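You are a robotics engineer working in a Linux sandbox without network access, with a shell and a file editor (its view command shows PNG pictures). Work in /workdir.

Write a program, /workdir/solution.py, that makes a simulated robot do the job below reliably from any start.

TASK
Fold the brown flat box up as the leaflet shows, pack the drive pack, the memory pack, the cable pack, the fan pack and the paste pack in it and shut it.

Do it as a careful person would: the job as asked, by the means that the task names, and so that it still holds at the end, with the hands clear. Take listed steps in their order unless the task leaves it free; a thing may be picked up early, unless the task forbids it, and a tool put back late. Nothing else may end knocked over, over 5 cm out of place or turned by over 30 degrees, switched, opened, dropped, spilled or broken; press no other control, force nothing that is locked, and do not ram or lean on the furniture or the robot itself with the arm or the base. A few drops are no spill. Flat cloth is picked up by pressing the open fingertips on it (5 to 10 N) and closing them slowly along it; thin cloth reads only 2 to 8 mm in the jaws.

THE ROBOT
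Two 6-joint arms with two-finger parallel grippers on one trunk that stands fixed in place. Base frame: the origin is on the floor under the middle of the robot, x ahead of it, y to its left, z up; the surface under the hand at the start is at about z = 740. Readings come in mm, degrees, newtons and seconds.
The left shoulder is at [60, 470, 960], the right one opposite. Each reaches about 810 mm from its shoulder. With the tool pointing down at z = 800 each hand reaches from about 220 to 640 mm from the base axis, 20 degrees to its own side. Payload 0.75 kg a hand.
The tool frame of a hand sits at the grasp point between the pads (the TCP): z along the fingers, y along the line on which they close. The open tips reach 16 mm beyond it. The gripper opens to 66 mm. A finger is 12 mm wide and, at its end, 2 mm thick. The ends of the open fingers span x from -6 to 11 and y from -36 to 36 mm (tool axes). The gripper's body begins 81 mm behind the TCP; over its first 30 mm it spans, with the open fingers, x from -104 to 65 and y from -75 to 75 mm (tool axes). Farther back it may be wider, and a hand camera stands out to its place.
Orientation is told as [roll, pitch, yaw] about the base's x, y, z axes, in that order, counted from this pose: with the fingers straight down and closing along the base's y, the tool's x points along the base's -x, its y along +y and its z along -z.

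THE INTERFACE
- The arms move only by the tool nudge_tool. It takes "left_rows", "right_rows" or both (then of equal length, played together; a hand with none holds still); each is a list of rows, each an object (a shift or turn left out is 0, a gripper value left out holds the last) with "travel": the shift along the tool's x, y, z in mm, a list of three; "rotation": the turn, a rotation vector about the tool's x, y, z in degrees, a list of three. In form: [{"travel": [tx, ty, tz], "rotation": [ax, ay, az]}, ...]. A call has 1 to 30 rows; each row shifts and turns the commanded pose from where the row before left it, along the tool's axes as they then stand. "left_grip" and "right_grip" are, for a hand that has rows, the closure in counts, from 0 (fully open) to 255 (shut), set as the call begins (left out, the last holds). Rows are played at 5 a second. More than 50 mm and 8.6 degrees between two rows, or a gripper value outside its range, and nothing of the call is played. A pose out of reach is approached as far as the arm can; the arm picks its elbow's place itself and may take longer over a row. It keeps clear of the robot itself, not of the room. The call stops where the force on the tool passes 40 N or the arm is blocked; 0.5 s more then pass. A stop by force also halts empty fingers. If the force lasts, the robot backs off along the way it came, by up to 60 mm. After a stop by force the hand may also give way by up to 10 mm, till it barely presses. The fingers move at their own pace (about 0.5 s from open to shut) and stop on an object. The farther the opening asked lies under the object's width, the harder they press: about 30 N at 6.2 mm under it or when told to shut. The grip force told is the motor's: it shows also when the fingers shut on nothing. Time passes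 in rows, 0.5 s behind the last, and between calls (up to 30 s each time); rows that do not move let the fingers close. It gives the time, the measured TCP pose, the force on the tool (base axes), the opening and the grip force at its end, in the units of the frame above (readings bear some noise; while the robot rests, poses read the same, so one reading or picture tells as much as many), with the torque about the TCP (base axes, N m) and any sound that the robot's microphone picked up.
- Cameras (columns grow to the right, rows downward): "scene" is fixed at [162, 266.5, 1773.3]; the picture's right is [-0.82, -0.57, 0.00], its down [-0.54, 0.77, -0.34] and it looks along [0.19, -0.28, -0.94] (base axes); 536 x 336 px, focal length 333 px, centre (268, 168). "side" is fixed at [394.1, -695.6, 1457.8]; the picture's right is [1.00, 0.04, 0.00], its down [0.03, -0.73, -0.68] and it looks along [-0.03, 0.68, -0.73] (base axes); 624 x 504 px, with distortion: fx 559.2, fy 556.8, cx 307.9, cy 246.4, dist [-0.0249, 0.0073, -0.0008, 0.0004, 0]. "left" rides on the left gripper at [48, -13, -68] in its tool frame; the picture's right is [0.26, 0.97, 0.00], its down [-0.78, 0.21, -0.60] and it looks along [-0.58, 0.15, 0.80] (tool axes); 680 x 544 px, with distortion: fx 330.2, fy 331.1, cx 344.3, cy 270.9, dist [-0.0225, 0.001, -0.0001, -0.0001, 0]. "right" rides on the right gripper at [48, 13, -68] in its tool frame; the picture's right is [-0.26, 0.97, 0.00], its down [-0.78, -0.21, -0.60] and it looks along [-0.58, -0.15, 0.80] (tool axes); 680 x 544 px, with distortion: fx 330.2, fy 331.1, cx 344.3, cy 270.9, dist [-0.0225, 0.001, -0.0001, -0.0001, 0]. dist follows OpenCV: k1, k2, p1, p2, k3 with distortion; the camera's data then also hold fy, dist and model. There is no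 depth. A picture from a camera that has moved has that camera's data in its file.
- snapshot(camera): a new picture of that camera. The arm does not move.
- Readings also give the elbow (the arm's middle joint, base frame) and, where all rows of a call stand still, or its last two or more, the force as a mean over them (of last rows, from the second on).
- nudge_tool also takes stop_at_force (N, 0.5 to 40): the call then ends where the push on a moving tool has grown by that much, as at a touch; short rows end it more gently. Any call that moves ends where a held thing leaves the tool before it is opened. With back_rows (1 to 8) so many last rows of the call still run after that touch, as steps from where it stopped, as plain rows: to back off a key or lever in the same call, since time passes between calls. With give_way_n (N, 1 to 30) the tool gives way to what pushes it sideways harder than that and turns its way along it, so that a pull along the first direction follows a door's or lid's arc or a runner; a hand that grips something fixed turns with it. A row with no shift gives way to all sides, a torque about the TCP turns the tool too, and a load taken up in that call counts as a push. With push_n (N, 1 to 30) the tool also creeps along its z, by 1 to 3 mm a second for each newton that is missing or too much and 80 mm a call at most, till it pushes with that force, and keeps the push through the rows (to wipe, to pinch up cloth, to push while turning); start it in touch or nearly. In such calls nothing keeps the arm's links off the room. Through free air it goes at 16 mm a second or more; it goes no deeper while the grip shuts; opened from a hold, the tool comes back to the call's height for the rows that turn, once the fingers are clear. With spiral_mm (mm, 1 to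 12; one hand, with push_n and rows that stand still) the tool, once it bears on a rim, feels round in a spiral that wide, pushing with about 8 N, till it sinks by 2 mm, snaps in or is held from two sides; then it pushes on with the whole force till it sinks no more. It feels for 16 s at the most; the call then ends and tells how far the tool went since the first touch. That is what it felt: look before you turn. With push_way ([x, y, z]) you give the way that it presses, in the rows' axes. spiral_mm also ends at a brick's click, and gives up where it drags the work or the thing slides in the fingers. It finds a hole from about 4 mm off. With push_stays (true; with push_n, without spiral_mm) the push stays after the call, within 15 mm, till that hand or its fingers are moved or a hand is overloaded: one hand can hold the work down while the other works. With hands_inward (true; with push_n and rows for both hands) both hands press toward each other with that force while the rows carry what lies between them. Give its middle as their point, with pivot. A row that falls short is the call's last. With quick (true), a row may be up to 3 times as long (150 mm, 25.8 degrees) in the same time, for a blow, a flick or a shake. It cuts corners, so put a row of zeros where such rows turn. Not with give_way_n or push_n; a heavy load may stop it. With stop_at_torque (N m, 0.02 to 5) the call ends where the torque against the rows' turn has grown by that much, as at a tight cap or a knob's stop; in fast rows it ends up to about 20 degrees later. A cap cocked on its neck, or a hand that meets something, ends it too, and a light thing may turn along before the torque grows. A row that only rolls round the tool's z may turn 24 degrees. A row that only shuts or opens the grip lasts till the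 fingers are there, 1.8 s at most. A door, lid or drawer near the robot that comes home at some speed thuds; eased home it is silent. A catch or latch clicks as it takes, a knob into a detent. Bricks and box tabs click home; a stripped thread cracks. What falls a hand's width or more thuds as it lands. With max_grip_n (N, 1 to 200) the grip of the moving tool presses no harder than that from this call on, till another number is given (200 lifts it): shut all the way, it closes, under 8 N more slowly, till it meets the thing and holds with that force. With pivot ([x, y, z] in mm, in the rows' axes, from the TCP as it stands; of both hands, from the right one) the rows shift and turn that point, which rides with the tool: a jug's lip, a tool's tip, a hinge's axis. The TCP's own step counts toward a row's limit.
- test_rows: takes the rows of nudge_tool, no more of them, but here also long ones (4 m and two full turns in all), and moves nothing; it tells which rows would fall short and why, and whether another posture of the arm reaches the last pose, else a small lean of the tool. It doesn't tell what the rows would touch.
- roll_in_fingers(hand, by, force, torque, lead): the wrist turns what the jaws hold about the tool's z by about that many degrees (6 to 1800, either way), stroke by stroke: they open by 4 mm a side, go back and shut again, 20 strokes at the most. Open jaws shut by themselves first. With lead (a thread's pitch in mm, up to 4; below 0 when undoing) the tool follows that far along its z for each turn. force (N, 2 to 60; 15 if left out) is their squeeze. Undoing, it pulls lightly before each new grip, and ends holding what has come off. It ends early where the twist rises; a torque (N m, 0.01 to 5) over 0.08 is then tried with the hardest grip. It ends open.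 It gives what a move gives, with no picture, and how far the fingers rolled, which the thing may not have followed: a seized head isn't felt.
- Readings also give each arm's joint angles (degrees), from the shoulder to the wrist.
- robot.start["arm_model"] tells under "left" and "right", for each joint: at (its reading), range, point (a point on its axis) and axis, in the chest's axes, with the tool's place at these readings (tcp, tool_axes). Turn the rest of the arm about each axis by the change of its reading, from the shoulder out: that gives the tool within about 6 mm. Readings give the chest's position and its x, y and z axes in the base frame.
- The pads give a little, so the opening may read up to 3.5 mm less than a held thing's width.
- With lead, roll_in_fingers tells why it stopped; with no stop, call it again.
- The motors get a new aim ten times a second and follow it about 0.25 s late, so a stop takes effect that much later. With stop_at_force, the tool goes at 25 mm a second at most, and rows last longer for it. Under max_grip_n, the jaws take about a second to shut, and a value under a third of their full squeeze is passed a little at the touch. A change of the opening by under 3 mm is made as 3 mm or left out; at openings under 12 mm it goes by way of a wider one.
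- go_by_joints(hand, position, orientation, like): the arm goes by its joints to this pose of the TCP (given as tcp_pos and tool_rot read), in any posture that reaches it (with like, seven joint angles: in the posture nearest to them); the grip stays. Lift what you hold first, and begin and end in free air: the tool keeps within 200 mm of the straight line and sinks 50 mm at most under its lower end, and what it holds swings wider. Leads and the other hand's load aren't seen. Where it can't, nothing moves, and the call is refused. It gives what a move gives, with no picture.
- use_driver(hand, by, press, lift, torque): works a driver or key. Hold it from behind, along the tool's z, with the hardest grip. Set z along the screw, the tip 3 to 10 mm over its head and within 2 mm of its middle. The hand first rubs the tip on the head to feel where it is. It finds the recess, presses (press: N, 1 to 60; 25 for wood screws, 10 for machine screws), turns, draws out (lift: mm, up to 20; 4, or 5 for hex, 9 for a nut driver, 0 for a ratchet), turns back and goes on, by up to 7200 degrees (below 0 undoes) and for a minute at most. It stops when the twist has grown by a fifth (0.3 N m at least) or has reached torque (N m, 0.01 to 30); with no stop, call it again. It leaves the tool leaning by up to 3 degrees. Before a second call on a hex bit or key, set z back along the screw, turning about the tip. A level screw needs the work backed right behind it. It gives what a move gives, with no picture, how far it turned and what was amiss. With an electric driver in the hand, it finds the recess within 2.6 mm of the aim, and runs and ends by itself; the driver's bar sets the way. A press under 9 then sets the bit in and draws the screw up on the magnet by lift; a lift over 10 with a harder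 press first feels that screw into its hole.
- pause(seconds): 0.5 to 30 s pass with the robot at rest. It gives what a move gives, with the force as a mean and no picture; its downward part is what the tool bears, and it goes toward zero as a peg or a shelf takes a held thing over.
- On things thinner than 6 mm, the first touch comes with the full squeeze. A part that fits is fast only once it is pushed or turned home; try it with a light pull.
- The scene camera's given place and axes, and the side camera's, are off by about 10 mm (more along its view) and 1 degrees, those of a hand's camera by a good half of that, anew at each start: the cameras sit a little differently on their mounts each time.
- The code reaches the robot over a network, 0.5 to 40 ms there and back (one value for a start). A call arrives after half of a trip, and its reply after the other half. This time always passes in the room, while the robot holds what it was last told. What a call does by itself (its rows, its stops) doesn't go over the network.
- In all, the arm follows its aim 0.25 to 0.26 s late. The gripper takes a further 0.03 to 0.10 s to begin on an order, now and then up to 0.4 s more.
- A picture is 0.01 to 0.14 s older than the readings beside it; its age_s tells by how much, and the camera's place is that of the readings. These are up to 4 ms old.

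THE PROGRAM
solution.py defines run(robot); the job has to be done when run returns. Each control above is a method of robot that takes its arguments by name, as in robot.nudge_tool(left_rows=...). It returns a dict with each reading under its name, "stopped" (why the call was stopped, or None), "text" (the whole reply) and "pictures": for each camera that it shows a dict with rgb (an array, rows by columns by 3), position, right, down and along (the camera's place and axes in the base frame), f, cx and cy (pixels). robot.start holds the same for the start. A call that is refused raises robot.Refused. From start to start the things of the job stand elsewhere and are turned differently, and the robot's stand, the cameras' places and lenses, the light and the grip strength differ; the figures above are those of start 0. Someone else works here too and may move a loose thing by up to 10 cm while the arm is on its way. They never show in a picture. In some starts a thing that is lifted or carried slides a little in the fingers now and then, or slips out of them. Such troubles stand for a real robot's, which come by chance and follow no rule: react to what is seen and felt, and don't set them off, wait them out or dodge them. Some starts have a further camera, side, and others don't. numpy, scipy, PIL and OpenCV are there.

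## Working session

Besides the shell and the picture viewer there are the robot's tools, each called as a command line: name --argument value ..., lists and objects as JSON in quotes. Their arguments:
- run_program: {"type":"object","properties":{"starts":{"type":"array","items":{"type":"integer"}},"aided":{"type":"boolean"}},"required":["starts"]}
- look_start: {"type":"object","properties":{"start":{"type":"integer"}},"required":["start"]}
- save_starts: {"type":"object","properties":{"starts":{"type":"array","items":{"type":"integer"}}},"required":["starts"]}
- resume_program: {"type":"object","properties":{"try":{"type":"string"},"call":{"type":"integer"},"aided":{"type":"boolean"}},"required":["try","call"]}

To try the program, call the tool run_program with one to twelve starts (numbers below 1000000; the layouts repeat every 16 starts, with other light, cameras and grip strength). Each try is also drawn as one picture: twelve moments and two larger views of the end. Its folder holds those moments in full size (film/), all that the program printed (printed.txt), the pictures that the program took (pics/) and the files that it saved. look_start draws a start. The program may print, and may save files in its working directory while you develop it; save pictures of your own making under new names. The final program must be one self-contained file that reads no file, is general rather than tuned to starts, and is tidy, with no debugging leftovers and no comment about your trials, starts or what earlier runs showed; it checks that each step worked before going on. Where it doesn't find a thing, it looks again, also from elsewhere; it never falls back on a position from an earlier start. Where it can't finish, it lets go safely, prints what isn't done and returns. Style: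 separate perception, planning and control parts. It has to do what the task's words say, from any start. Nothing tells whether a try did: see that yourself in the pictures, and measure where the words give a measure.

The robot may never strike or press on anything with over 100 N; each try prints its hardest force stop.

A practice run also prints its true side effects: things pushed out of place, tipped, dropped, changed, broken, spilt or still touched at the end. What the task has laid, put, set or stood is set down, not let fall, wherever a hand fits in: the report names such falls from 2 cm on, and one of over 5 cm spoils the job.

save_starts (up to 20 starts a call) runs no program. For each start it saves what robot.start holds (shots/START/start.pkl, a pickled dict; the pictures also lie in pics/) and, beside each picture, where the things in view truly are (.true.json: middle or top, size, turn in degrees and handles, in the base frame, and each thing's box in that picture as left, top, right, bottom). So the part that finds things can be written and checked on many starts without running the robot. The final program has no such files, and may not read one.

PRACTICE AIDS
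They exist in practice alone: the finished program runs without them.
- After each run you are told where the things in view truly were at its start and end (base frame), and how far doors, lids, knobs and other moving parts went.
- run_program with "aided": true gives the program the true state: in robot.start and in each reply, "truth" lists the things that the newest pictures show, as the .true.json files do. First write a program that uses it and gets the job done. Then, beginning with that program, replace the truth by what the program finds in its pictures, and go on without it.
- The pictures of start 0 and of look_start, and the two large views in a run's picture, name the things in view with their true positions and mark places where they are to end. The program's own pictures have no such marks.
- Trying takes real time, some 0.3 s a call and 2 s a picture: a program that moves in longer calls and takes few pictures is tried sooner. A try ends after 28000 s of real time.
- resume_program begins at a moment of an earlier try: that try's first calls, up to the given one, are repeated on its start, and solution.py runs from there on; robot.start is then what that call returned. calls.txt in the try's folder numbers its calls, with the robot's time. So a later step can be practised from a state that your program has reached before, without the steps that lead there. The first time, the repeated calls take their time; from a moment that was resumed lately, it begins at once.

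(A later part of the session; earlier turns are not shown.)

View /workdir/v/scenes0.png

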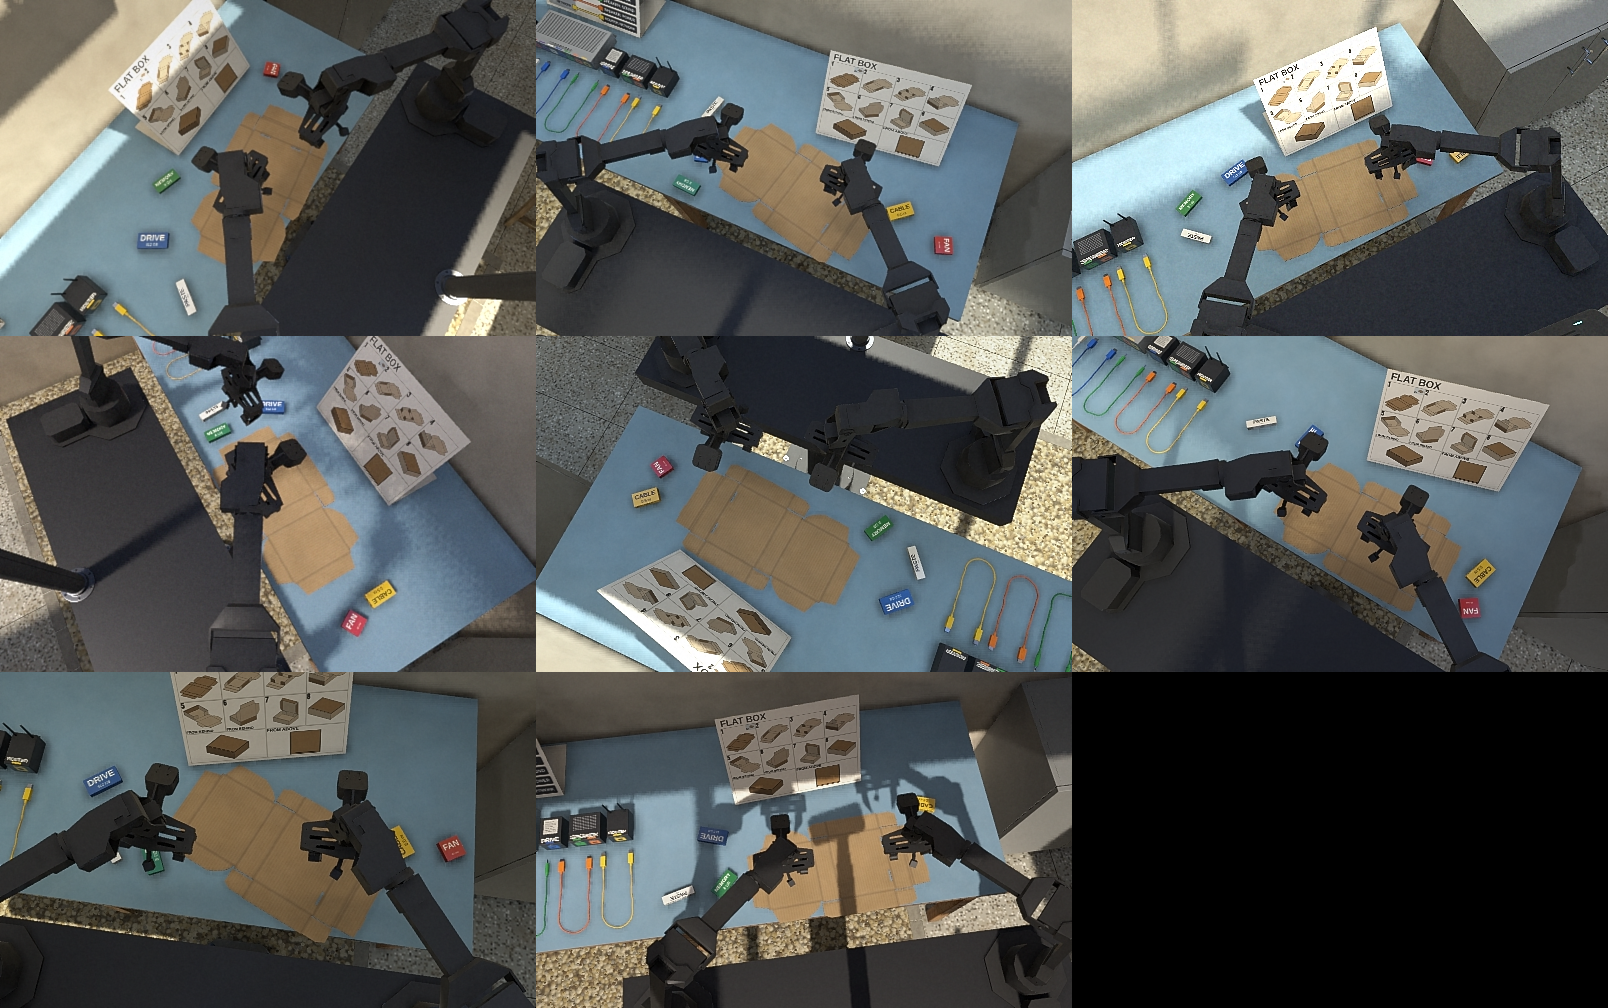

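View /workdir/v/scenes1.png

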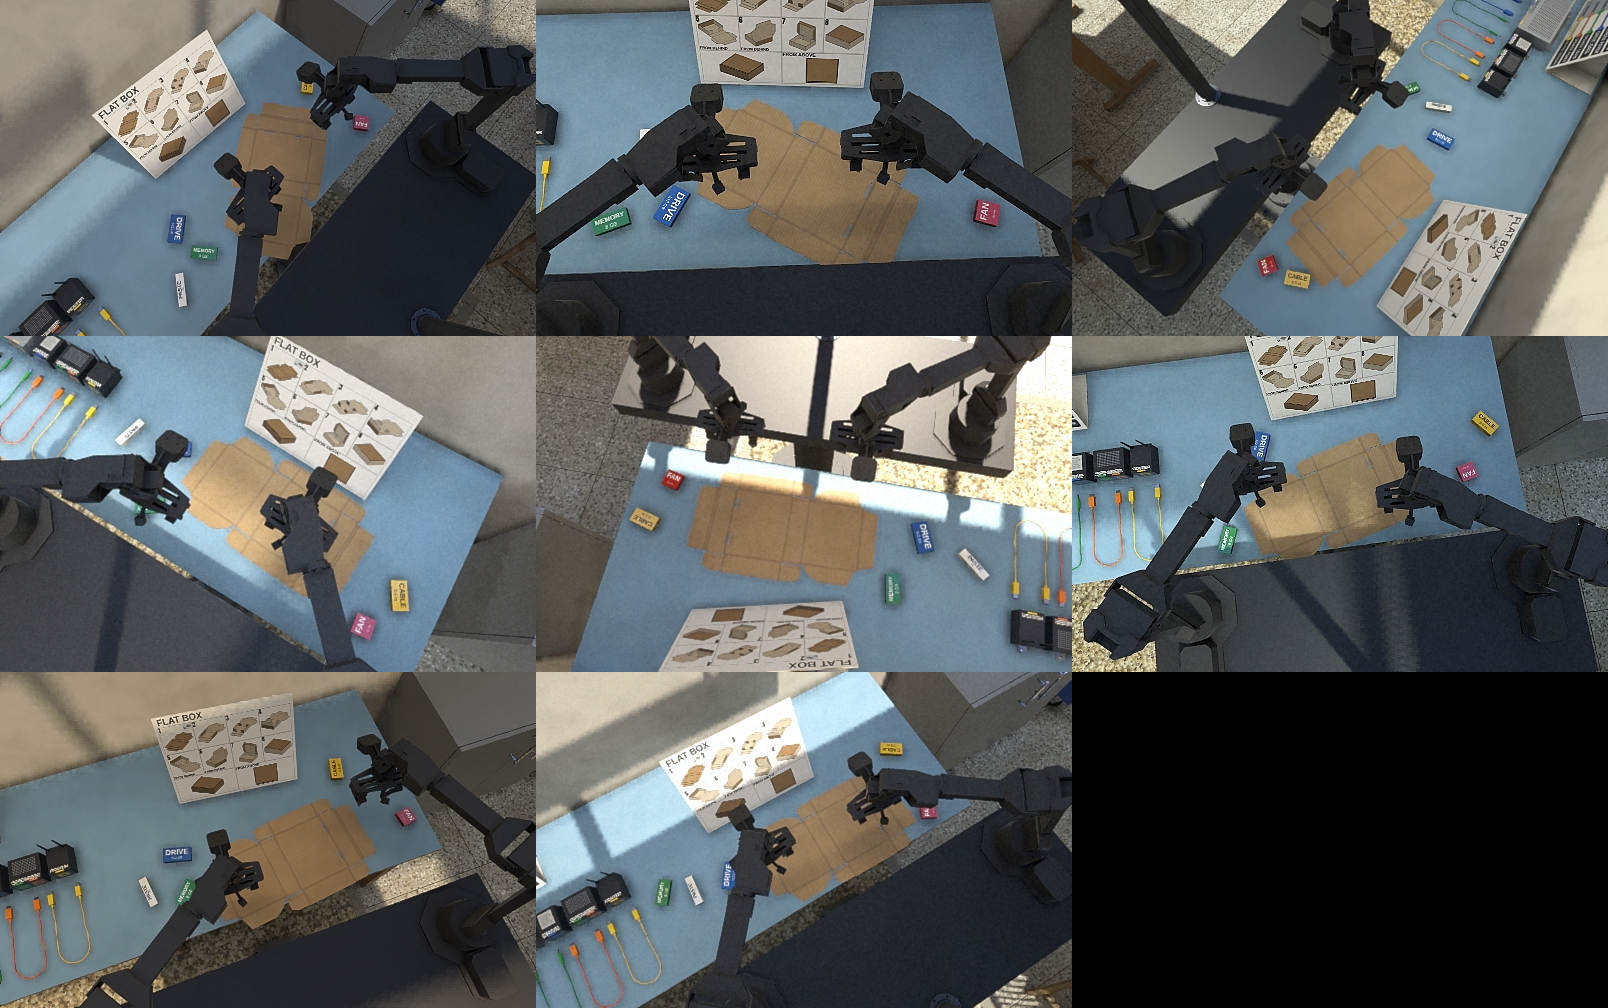

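View /workdir/v/leaf.png

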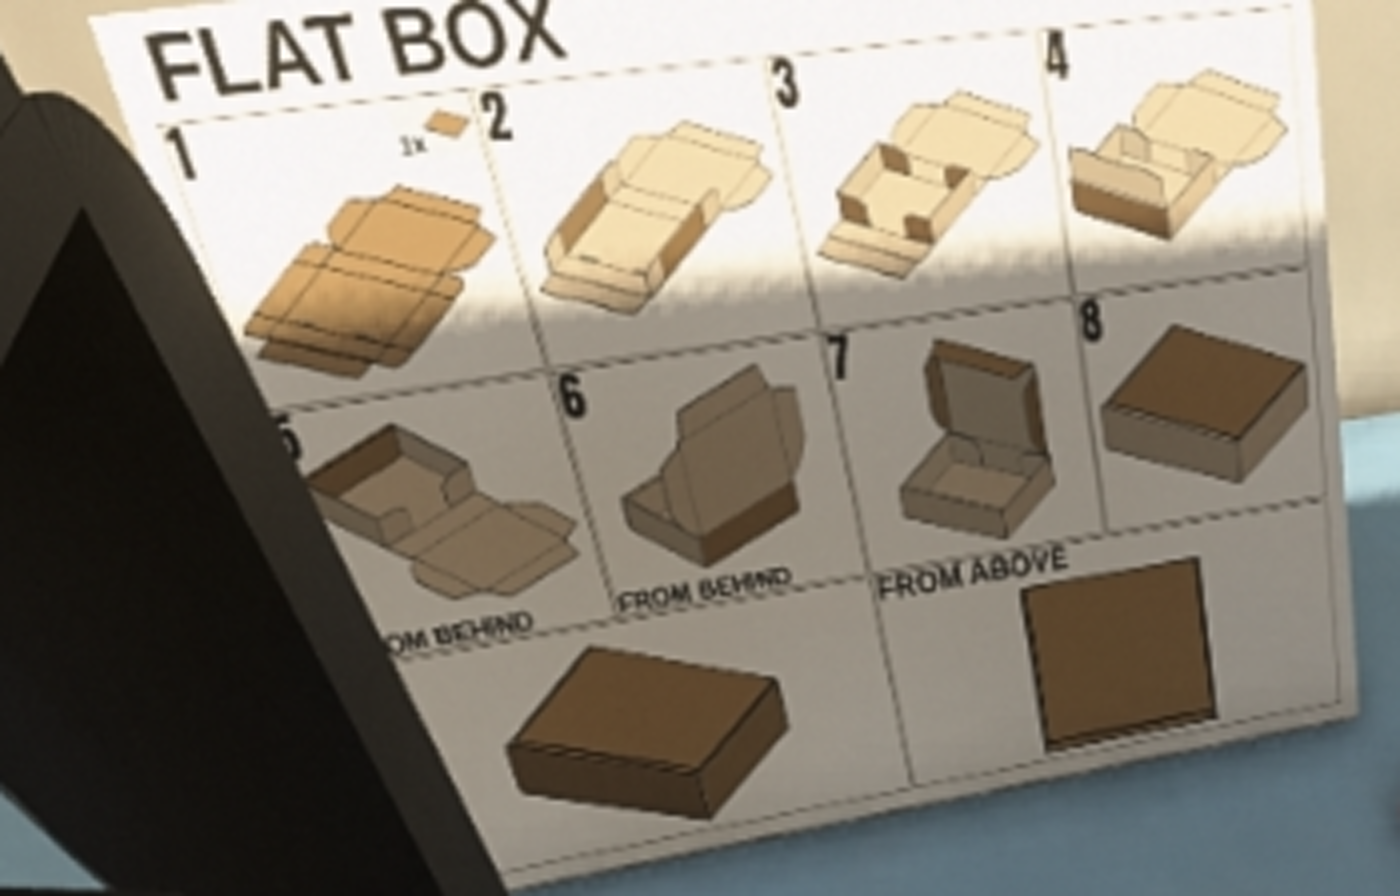

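View /workdir/v/sides0.png

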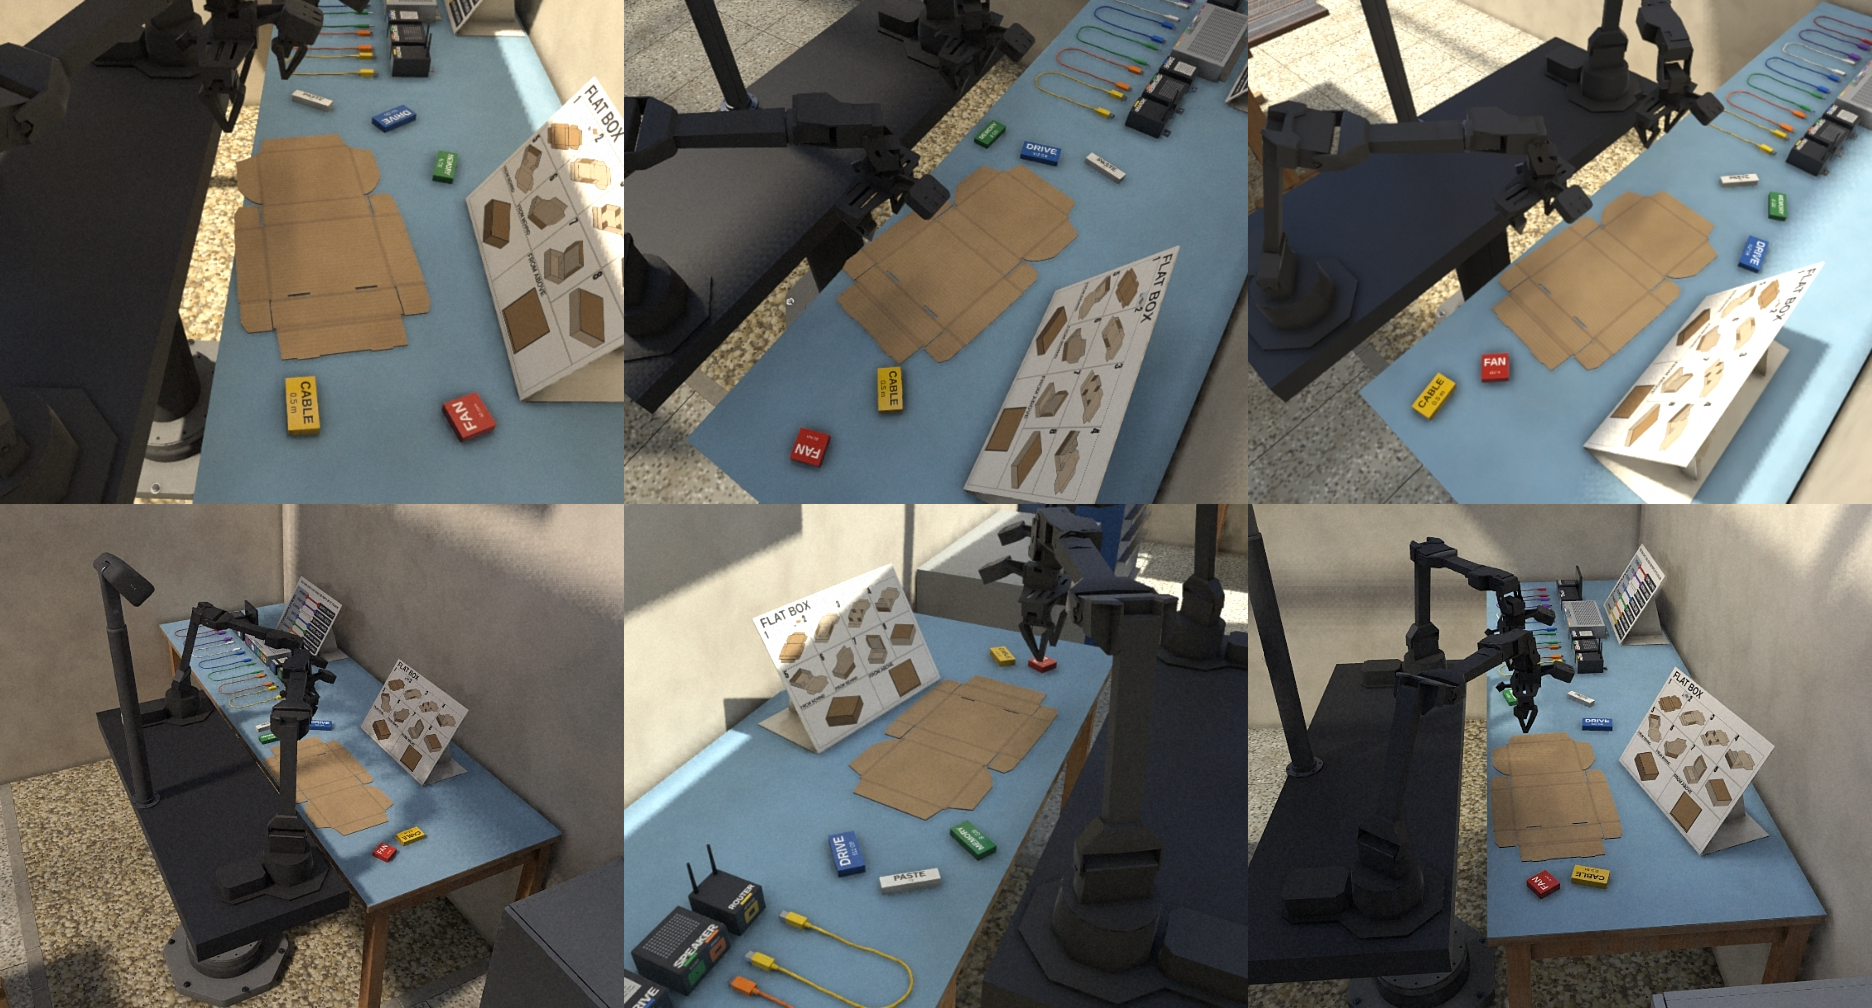

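```bash
mkdir -p /workdir/dev && cd /workdir/dev && cat > lib0.py <<'E'
import numpy as np, math, pickle, cv2
from scipy.spatial.transform import Rotation as Rot, Slerp
R0=np.diag([-1.,1.,-1.])
def rpy2R(r): return Rot.from_euler('xyz',r,degrees=True).as_matrix()@R0
def R2rpy(R): return Rot.from_matrix(R@R0).as_euler('xyz',degrees=True)
def unit(v): v=np.array(v,float); return v/np.linalg.norm(v)
def frame(z,y):
    z=unit(z); y=np.array(y,float); y=unit(y-z*(y@z)); return np.column_stack([np.cross(y,z),y,z])
def f1(v): return np.round(np.array(v,float),1).tolist()
class Bot:
    def __init__(s,robot):
        s.r=robot; s.last=robot.start
        s.cmd={h:s.meas(h) for h in('left','right')}
        s.n=0
    def meas(s,h): return np.array(s.last[h+'_tcp_pos'],float),rpy2R(s.last[h+'_tool_rot'])
    def rows(s,h,poses,n):
        p,R=s.cmd[h]; out=[]
        for (p1,R1),k in zip(poses,n):
            dR=Rot.from_matrix(R.T@R1).as_rotvec()
            pa,Ra=p,R
            for i in range(1,k+1):
                pn=pa+(p1-pa)*i/k; Rn=Ra@Rot.from_rotvec(dR*i/k).as_matrix()
                out.append({'travel':(R.T@(pn-p)).tolist(),'rotation':np.degrees(dR/k).tolist()})
                p,R=pn,Rn
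        return out,(p,R)
    def go(s,left=None,right=None,step=30,ang=7,say=True,**kw):
        T={}
        for h,t in(('left',left),('right',right)):
            if t is not None:
                if isinstance(t,tuple): t=[t]
                T[h]=[(np.array(p,float),R) for p,R in t]
        m=max(len(t) for t in T.values())
        n=[1]*m
        for h,t in T.items():
            t+= [t[-1]]*(m-len(t))
            p,R=s.cmd[h]
            for i,(p1,R1) in enumerate(t):
                n[i]=max(n[i],math.ceil(np.linalg.norm(p1-p)/step),math.ceil(np.degrees(Rot.from_matrix(R.T@R1).magnitude())/ang))
                p,R=p1,R1
        rows={}
        for h,t in T.items(): rows[h],s.cmd[h]=s.rows(h,t,n)
        N=sum(n)
        for i in range(0,N,30):
            s.last=s.r.nudge_tool(**{h+'_rows':rows[h][i:i+30] for h in rows},**kw)
            if s.last['stopped']:
                print('STOP',s.last['stopped'])
                for h in T: s.cmd[h]=s.meas(h)
                break
        if say:
            for h in T: s.say(h)
        return s.last
    def say(s,h):
        p,R=s.meas(h); pc,Rc=s.cmd[h]
        print(f"t={s.last['clock']:.1f}",h,'p',f1(p),'err',f1(p-pc),'rerr',f1(np.degrees(Rot.from_matrix(R@Rc.T).as_rotvec())),'F',s.last[h+'_force'],'w',s.last[h+'_grip_width'],'q',s.last[h+'_joint angles'])
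    def snap(s,c):
        r=s.r.snapshot(camera=c); s.snapr=r; return r['pictures'][c]
E
cat > e1.py <<'E'
def run(robot):
    b=Bot(robot)
    print(robot.start.keys())
    r=b.go(right=([480,-150,960],frame([0.15,0.15,-1],[0,1,0])),left=([330,330,1000],R0))
    print(r.keys()); print(r['text']); print(r['pictures'].keys())
    b.snap('right'); print(b.snapr['text']); print(b.snapr.keys())
    b.go(right=([560,-120,900],frame([0.3,0.25,-1],[0,1,0])))
    b.snap('right')
    b.go(right=([520,-60,900],frame([0.3,0.35,-1],[0,1,0])))
    b.snap('right')
    b.go(right=([380,-120,900],frame([-0.5,0,-1],[0,1,0])))
    b.snap('right'); b.snap('scene')
    b.go(right=([380,-220,830],frame([-0.5,0,-1],[0,1,0])),right_grip=255)
    b.snap('right')
    b.go(right=([450,-150,790],frame([-0.2,0,-1],[0,1,0])),right_grip=0)
    b.snap('right')
    b.go(right=([400,-300,950],R0),left=([360,170,900],frame([-0.5,0,-1],[0,1,0])))
    b.snap('left'); b.snap('side')
    b.go(left=([400,50,820],frame([0,-1,-0.6],[1,0,0])))
    b.snap('left'); b.snap('side')
    for i in range(3):
        b.go(left=b.cmd['left'])
    r=robot.test_rows(left_rows=[{'travel':[0,0,400]}]); print(r)
E
cat > mk.sh <<'E'
#!/bin/bash
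cd /workdir/dev; cat "$@" > ../solution.py; python3 -m py_compile ../solution.py
E
chmod +x mk.sh; ./mk.sh lib0.py e1.py
```

```text
(no output)
```

run_program --starts '[0]' --aided true

```text
start 0: the program ran to its end; ended at 18 s after 23 calls; force stops 0; side effects: none; picture: runs/002_start0/film.png
truly, at the start (base frame, mm): brown flat box middle [399.0, -46.0, 741.0], turned 10.0 degrees; drive pack middle [545.0, 363.0, 748.0], turned 126.0 degrees; brown flat box inside top [399.0, -44.0, 743.0], turned 10.0 degrees; memory pack middle [636.0, 197.0, 748.0], turned 166.0 degrees; cable pack middle [371.0, -332.0, 749.0], turned -174.0 degrees; fan pack middle [598.0, -342.0, 749.0], turned 22.0 degrees; paste pack middle [362.0, 427.0, 749.0], turned -118.0 degrees; brown flat box lid middle [362.0, 172.0, 741.0], turned to 0.0 degrees (shut 90.0, open 0.0); brown flat box back wall middle [380.0, 66.0, 741.0], turned to -0.0 degrees (shut 90.0, open 0.0); brown flat box left lid wing middle [245.0, 156.0, 741.0], turned to 0.0 degrees (shut 90.0, open 0.0); brown flat box left back ear middle [254.0, 44.0, 741.0], turned to 0.0 degrees (shut 90.0, open 0.0); brown flat box lid flap middle [344.0, 274.0, 741.0], turned to 0.0 degrees (shut 90.0, open 0.0); brown flat box right lid wing middle [477.0, 195.0, 741.0], turned to 0.0 degrees (shut 90.0, open 0.0); brown flat box left side middle [273.0, -67.0, 741.0], turned to 0.0 degrees (shut 90.0, open 0.0); brown flat box right back ear middle [506.0, 87.0, 741.0], turned to 0.0 degrees (shut 90.0, open 0.0); brown flat box left front ear middle [292.0, -178.0, 741.0], turned to -0.0 degrees (shut 90.0, open 0.0)
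truly, at the end (base frame, mm): brown flat box middle [399.0, -46.0, 741.0], turned 10.0 degrees; drive pack middle [545.0, 363.0, 748.0], turned 126.0 degrees; brown flat box inside top [399.0, -44.0, 743.0], turned 10.0 degrees; memory pack middle [636.0, 197.0, 748.0], turned 166.0 degrees; cable pack middle [371.0, -332.0, 749.0], turned -174.0 degrees; fan pack middle [598.0, -342.0, 749.0], turned 22.0 degrees; paste pack middle [362.0, 427.0, 749.0], turned -118.0 degrees; brown flat box back wall middle [380.0, 66.0, 741.0], turned to -0.0 degrees (shut 90.0, open 0.0); brown flat box right back ear middle [506.0, 87.0, 741.0], turned to 0.0 degrees (shut 90.0, open 0.0); brown flat box lid middle [362.0, 172.0, 741.0], turned to 0.0 degrees (shut 90.0, open 0.0); brown flat box right side middle [525.0, -24.0, 741.0], turned to 0.0 degrees (shut 90.0, open 0.0); brown flat box right lid wing middle [477.0, 195.0, 741.0], turned to 0.0 degrees (shut 90.0, open 0.0); brown flat box left back ear middle [254.0, 44.0, 741.0], turned to 0.0 degrees (shut 90.0, open 0.0); brown flat box left side middle [273.0, -67.0, 741.0], turned to 0.0 degrees (shut 90.0, open 0.0); brown flat box inner wall middle [428.0, -216.0, 741.0], turned to -0.0 degrees (shut 90.0, open 0.0); brown flat box left lid wing middle [245.0, 156.0, 741.0], turned to 0.0 degrees (shut 90.0, open 0.0)
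truly, parts that move: brown flat box lid turns from 90 (shut) to 0 (open) degrees: 0 at the start, 0 to 0 on the way, 0 at the end; brown flat box back wall turns from 90 (shut) to 0 (open) degrees: -0 at the start, -0 to -0 on the way, -0 at the end; brown flat box left lid wing turns from 90 (shut) to 0 (open) degrees: 0 at the start, 0 to 0 on the way, 0 at the end; brown flat box left back ear turns from 90 (shut) to 0 (open) degrees: 0 at the start, 0 to 0 on the way, 0 at the end; brown flat box lid flap turns from 90 (shut) to 0 (open) degrees: 0 at the start, 0 to 0 on the way, 0 at the end; brown flat box right lid wing turns from 90 (shut) to 0 (open) degrees: 0 at the start, 0 to 0 on the way, 0 at the end; brown flat box left side turns from 90 (shut) to 0 (open) degrees: 0 at the start, 0 to 0 on the way, 0 at the end; brown flat box right back ear turns from 90 (shut) to 0 (open) degrees: 0 at the start, 0 to 0 on the way, 0 at the end
.0, 743.0], 'size': [176.0, 136.0], 'yaw': 10.0}, {'name': 'memory pack', 'centre': [636.0, 197.0, 748.0], 'size': [40.0, 82.0, 16.0], 'yaw': 166.0, 'tilt': 0, 'foot_top_z': [740.0, 756.0]}, {'name': 'cable pack', 'centre': [371.0, -332.0, 749.0], 'size': [42.0, 78.0, 18.0], 'yaw': -174.0, 'tilt': 0, 'foot_top_z': [740.0, 758.0]}, {'name': 'fan pack', 'centre': [598.0, -342.0, 749.0], 'size': [52.0, 52.0, 18.0], 'yaw': 22.0, 'tilt': 0, 'foot_top_z': [740.0, 758.0]}, {'name': 'paste pack', 'centre': [362.0, 427.0, 749.0], 'size': [24.0, 96.0, 18.0], 'yaw': -118.0, 'tilt': 0, 'foot_top_z': [740.0, 758.0]}, {'name': 'brown flat box back wall', 'centre': [380.0, 66.0, 741.0], 'moves': 'turns', 'axis': [0.99, 0.17, 0.0], 'pivot': [384.0, 39.0, 741.0], 'now': -0.0, 'shut_open': [90.0, 0.0]}, {'name': 'brown flat box right back ear',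 'centre': [506.0, 87.0, 741.0], 'handles': [[498.0, 108.0, 741.0]], 'moves': 'turns', 'axis': [0.99, 0.17, 0.0], 'pivot': [512.0, 58.0, 741.0], 'now': 0.0, 'shut_open': [90.0, 0.0]}, {'name': 'brown flat box lid', 'centre': [362.0, 172.0, 741.0], 'moves': 'turns', 'axis': [0.99, 0.17, 0.0], 'pivot': [376.0, 92.0, 741.0], 'now': 0.0, 'shut_open': [90.0, 0.0]}, {'name': 'brown flat box right side', 'centre': [525.0, -24.0, 741.0], 'moves': 'turns', 'axis': [0.17, -0.99, 0.0], 'pivot': [499.0, -29.0, 741.0], 'now': 0.0, 'shut_open': [90.0, 0.0]}, {'name': 'brown flat box right lid wing', 'centre': [477.0, 195.0, 741.0], 'handles': [[491.0, 210.0, 741.0]], 'moves': 'turns', 'axis': [0.17, -0.99, 0.0], 'pivot': [457.0, 189.0, 741.0], 'now': 0.0, 'shut_open': [90.0, 0.0]}, {'name': 'brown flat box left back ear', 'centre': [254.0, 44.0, 741.0], 'handles': [[260.0, 68.0, 741.0]], 'moves': 'turns', 'axis': [0.99, 0.17, 0.0], 'pivot': [258.0, 14.0, 741.0], 'now': 0.0, 'shut_open': [90.0, 0.0]}, {'name': 'brown flat box left side', 'centre': [273.0, -67.0, 741.0], 'moves': 'turns', 'axis': [-0.17, 0.99, 0.0], 'pivot': [299.0, -63.0, 741.0], 'now': 0.0, 'shut_open': [90.0, 0.0]}, {'name': 'brown flat box inner wall', 'centre': [428.0, -216.0, 741.0], 'handles': [[431.0, -234.0, 741.0]], 'moves': 'turns', 'axis': [-0.99, -0.17, 0.0], 'pivot': [424.0, -190.0, 741.0], 'now': -0.0, 'shut_open': [90.0, 0.0]}, {'name': 'brown flat box left lid wing', 'centre': [245.0, 156.0, 741.0], 'handles': [[227.0, 165.0, 741.0]], 'moves': 'turns', 'axis': [-0.17, 0.99, 0.0], 'pivot': [266.0, 156.0, 741.0], 'now': 0.0, 'shut_open': [90.0, 0.0]}], 'pictures': {}}
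```

```bash
cd /workdir/runs/002_start0; ls . pics film; cut -c1-330 printed.txt; head -c 1500 calls.txt
```

```text
.:
calls.txt
film
film.png
pics
printed.txt
solution.py

film:
00_0s.png
01_0s.png
02_7s.png
03_7s.png
04_7s.png
05_7s.png
06_12s.png
07_12s.png
08_17s.png
09_17s.png
10_18s.png
11_18s.png

pics:
000_left.json
000_left.png
000_right.json
000_right.png
000_scene.json
000_scene.png
000_side.json
000_side.png
002_right.json
002_right.png
004_right.json
004_right.png
006_right.json
006_right.png
009_right.json
009_right.png
010_scene.json
010_scene.png
012_right.json
012_right.png
014_right.json
014_right.png
017_left.json
017_left.png
018_side.json
018_side.png
020_left.json
020_left.png
021_side.json
021_side.png
dict_keys(['stopped', 'text', 'clock', 'left_tcp_pos', 'left_tool_rot', 'left_force', 'left_wrist_torque', 'left_grip_width', 'left_gripper_force', 'left_joint angles', 'left_elbow', 'right_tcp_pos', 'right_tool_rot', 'right_force', 'right_wrist_torque', 'right_grip_width', 'right_gripper_force', 'right_joint angles', 'right_elb
t=2.2 left p [330.7, 328.6, 998.4] err [0.7, -1.4, -1.6] rerr [-0.1, 0.3, 0.1] F [6.3, -3.8, 2.5] w 66.0 q [27.4, -8.6, 0.0, 111.5, 0.3, 77.4, 27.4]
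t=2.2 right p [477.8, -151.6, 961.1] err [-2.2, -1.6, 1.1] rerr [-0.0, 0.2, -0.3] F [-5.9, -4.5, -0.7] w 66.0 q [36.6, 26.7, 0.0, 71.7, 1.9, 69.9, 35.8]
dict_keys(['stopped', 'text', 'clock', 'left_tcp_pos', 'left_tool_rot', 'left_force', 'left_wrist_torque', 'left_grip_width', 'left_gripper_force', 'left_joint angles', 'left_elbow', 'right_tcp_pos', 'right_tool_rot', 'right_force', 'right_wrist_torque', 'right_grip_width', 'right_gripper_force', 'right_joint angles', 'right_elb
clock: 2.2
left_tcp_pos: [330.7, 328.6, 998.4]
left_tool_rot: [-0.1, 0.3, 0.1]
left_force: [6.3, -3.8, 2.5]
left_wrist_torque: [0.16, 0.19, -0.02]
left_grip_width: 66.0
left_gripper_force: 0.0
left_joint angles: [27.4, -8.6, 0.0, 111.5, 0.3, 77.4, 27.4]
left_elbow: [73.0, 463.2, 1265.9]
right_tcp_pos: [477.8, -151.6, 961.1]
right_tool_rot: [8.4, -8.3, -0.3]
right_force: [-5.9, -4.5, -0.7]
right_wrist_torque: [-0.17, 0.09, -0.03]
right_grip_width: 66.0
right_gripper_force: 0.1
right_joint angles: [36.6, 26.7, 0.0, 71.7, 1.9, 69.9, 35.8]
right_elbow: [210.9, -358.0, 1200.7]
left joints allow a turn about the tool's z of: [200.0, -140.0]
right joints allow a turn about the tool's z of: [140.0, -210.0]
chest position: [-0.0, 0.1, 960.1]
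chest axes: [[1.0, 0.0, 0.0], [0.0, 1.0, 0.0], [0.0, 0.0, 1.0]]
dict_keys([])
taken
dict_keys(['stopped', 'text', 'taken', 'truth', 'pictures'])
t=3.5 right p [556.6, -119.3, 899.3] err [-3.4, 0.7, -0.7] rerr [0.1, 0.8, 0.2] F [-10.0, -6.7, 0.1] w 66.0 q [34.4, 41.5, 0.0, 59.9, 3.1, 58.0, 31.0]
t=4.7 right p [519.0, -59.0, 894.3] err [-1.0, 1.0, -5.7] rerr [-0.2, 0.6, 0.0] F [7.3, 6.6, 1.4] w 66.0 q [40.6, 41.5, 0.0, 61.8, 5.0, 53.0, 35.7]
t=6.7 right p [383.4, -117.5, 904.7] err [3.4, 2.5, 4.7] rerr [0.7, -0.9, 0.0] F [0.1, 1.5, 1.9] w 66.0 q [40.5, 42.0, 0.0, 59.2, 17.1, 98.1, 39.8]
t=8.3 right p [379.1, -217.5, 823.5] err [-0.9, 2.5, -6.5] rerr [-0.1, 1.1, -0.2] F [9.8, 5.6, -2.8] w 0.0 q [31.5, 37.6, 0.0, 84.9, 14.2, 81.9, 26.6]
t=9.6 right p [447.7, -148.2, 791.2] err [-2.3, 1.8, 1.2] rerr [0.4, 0.9, 0.0] F [-8.3, -5.8, 2.3] w 65.8 q [36.7, 48.6, 0.0, 66.5, 7.9, 74.6, 33.9]
t=11.9 left p [358.9, 171.3, 900.7] err [-1.1, 1.3, 0.7] rerr [-0.3, -0.2, 0.1] F [-9.1, 7.4, -0.8] w 66.0 q [37.5, 31.6, 0.0, 78.9, 16.0, 90.9, 34.7]
t=11.9 right p [401.3, -296.6, 945.0] err [1.3, 3.4, -5.0] rerr [0.4, 0.9, 0.1] F [8.0, 3.5, -0.8] w 65.8 q [26.6, 8.5, 0.0, 101.6, 0.8, 70.5, 26.1]
t=15.9 left p [397.6, 49.9, 821.5] err [-2.4, -0.1, 1.5] rerr [0.5, 0.0, 0.0] F [-6.0, 3.9, 3.8] w 66.0 q [36.5, 38.0, 0.0, 103.2, 95.7, 43.5, -133.1]
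t=16.7 left p [397.9, 49.7, 821.8] err [-2.1, -0.3, 1.8] rerr [0.4, 0.0, 0.1] F [-6.6, 3.9, 4.1] w 66.0 q [36.5, 38.0, 0.0, 103.2, 95.9, 43.5, -133.2]
t=17.4 left p [397.9, 49.7, 821.8] err [-2.1, -0.3, 1.8] rerr [0.4, -0.1, 0.2] F [-5.7, 3.5, 3.6] w 66.0 q [36.5, 38.0, 0.0, 103.2, 95.9, 43.5, -133.2]
t=18.2 left p [397.9, 49.7, 821.8] err [-2.1, -0.3, 1.8] rerr [0.4, -0.1, 0.2] F [-6.0, 4.6, 4.0] w 66.0 q [36.5, 38.0, 0.0, 103.2, 95.9, 43.5, -133.2]
{'stopped': None, 'text': 'left hand would fall short: row 1 (row 1: joint 2 at its end (1 is at the shoulder); short by 202.0 mm and 0.0 degrees; no clear posture reaches the last pose from here)', 'left hand would fall short': 'row 1 (row 1: joint 2 at its end (1 is at the shoulder); short by 202.0 mm and 0.0 degrees; no clear
1 2.2 s nudge_tool
2 2.2 s snapshot
3 3.5 s nudge_tool
4 3.5 s snapshot
5 4.7 s nudge_tool
6 4.7 s snapshot
7 6.7 s nudge_tool
8 6.7 s snapshot
9 6.7 s snapshot
10 8.3 s nudge_tool
11 8.3 s snapshot
12 9.6 s nudge_tool
13 9.7 s snapshot
14 11.9 s nudge_tool
15 11.9 s snapshot
16 12.0 s snapshot
17 15.9 s nudge_tool
18 15.9 s snapshot
19 16.0 s snapshot
20 16.7 s nudge_tool
21 17.4 s nudge_tool
22 18.2 s nudge_tool
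23 18.2 s test_rows
```

```bash
cd /workdir; cat > dev/mont.py <<'E'
#!/usr/bin/env python3
"""mont.py out cols scale files... (file may have :r for rot180, :x0,y0,x1,y1 crop)"""
import sys,cv2,numpy as np,os
out,cols,sc=sys.argv[1],int(sys.argv[2]),float(sys.argv[3])
ims=[]
for f in sys.argv[4:]:
    p=f.split(':'); im=cv2.imread(p[0])
    for o in p[1:]:
        if o=='r': im=cv2.rotate(im,cv2.ROTATE_180)
        elif o=='g': im=(255*(im/255.)**0.55).astype(np.uint8)
        else:
            a=list(map(int,o.split(','))); im=im[a[1]:a[3],a[0]:a[2]]
    im=cv2.resize(im,None,fx=sc,fy=sc,interpolation=cv2.INTER_CUBIC if sc>1 else cv2.INTER_AREA)
    cv2.putText(im,os.path.basename(p[0])[:-4],(3,14),0,0.5,(0,255,255),1)
    ims.append(im)
H=max(i.shape[0] for i in ims);W=max(i.shape[1] for i in ims)
R=(len(ims)+cols-1)//cols
M=np.zeros((R*H,cols*W,3),np.uint8)
for k,i in enumerate(ims): M[k//cols*H:k//cols*H+i.shape[0],k%cols*W:k%cols*W+i.shape[1]]=i
cv2.imwrite(out,M)
E
chmod +x dev/mont.py; cd runs/002_start0/pics; ../../../dev/mont.py /workdir/v/a.png 3 0.9 004_right.png:r 006_right.png:r 009_right.png 012_right.png 014_right.png 017_left.png
```

```text
(no output)
```

View /workdir/v/a.png

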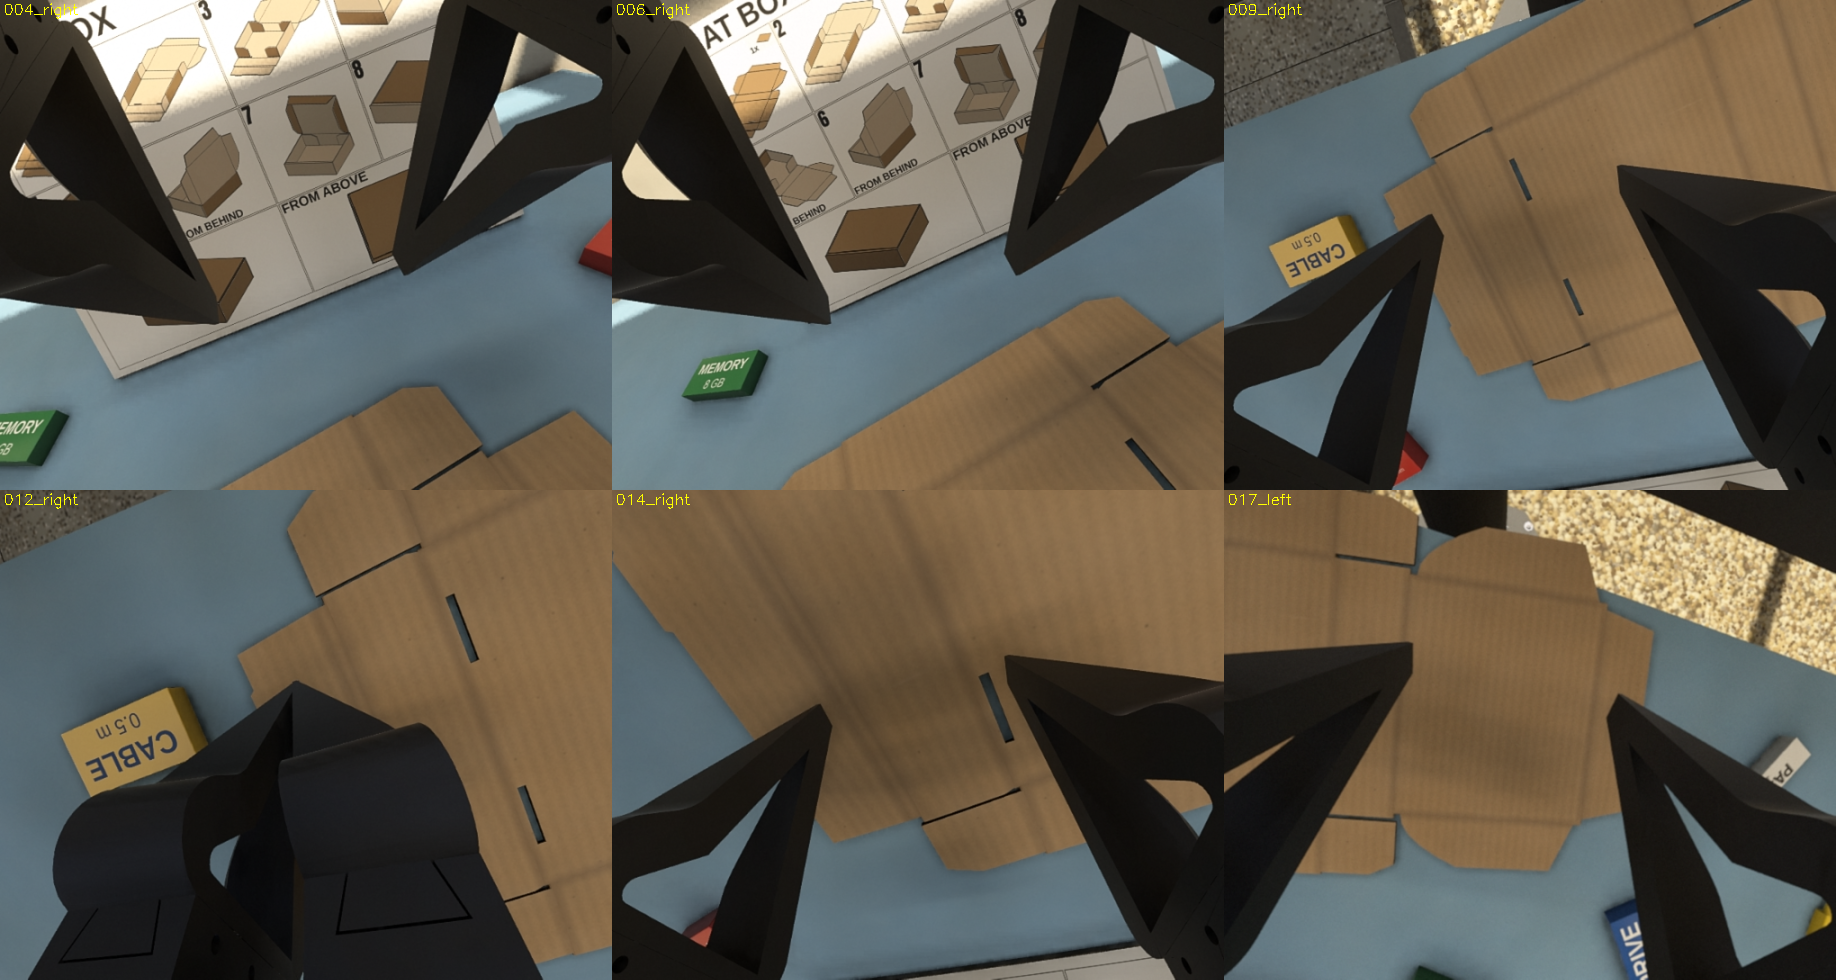

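```bash
cd /workdir; cat > dev/cam.py <<'E'
import json,cv2,numpy as np
def load(p):
    c=json.load(open(p[:-4]+'.json')); c['rgb']=cv2.imread(p)[:,:,::-1].copy(); return c
def project(c,P):
    d=np.asarray(P,float)-np.array(c['position'])
    z=d@np.array(c['along']); x=d@np.array(c['right'])/z; y=d@np.array(c['down'])/z
    k=c.get('dist')
    if k is not None:
        r=x*x+y*y; g=1+k[0]*r+k[1]*r*r+k[4]*r**3
        x,y=x*g+2*k[2]*x*y+k[3]*(r+2*x*x),y*g+k[2]*(r+2*y*y)+2*k[3]*x*y
    return np.stack([c['f']*x+c['cx'],c.get('fy',c['f'])*y+c['cy']],-1)
def ortho(c,o,yaw,ur,vr,s,z=743):
    u,v=np.meshgrid(np.arange(ur[0],ur[1],1/s),np.arange(vr[1],vr[0],-1/s))
    a=np.radians(yaw); P=np.stack([o[0]+u*np.cos(a)-v*np.sin(a),o[1]+u*np.sin(a)+v*np.cos(a),0*u+z],-1)
    q=project(c,P).astype(np.float32)
    return cv2.remap(c['rgb'],q[...,0],q[...,1],cv2.INTER_CUBIC)
E
cat > t3.py <<'E'
import sys; sys.path.insert(0,'dev')
from cam import *
out=[]
for p,o,y in(('runs/002_start0/pics/018_side.png',(399,-46),10),('shots/4/pics/000_scene.png',(464,-95),-5),('runs/002_start0/pics/009_right.png',(399,-46),10)):
    im=ortho(load(p),o,y,(-170,170),(-220,360),1.7)[:,:,::-1].copy()
    for u in range(-150,151,50): cv2.line(im,(int((u+170)*1.7),0),(int((u+170)*1.7),12),(0,0,255)); 
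    for v in range(-200,351,50): cv2.line(im,(0,int((360-v)*1.7)),(12,int((360-v)*1.7)),(0,0,255)); cv2.putText(im,str(v),(14,int((360-v)*1.7)+4),0,.4,(0,0,255))
    out.append(im)
cv2.imwrite('v/a.png',np.hstack(out))
E
python3 t3.py; dev/mont.py v/b.png 2 3 runs/002_start0/pics/021_side.png:150,0,450,260:g shots/4/pics/000_side.png:330,0,560,200:g
```

```text
(no output)
```

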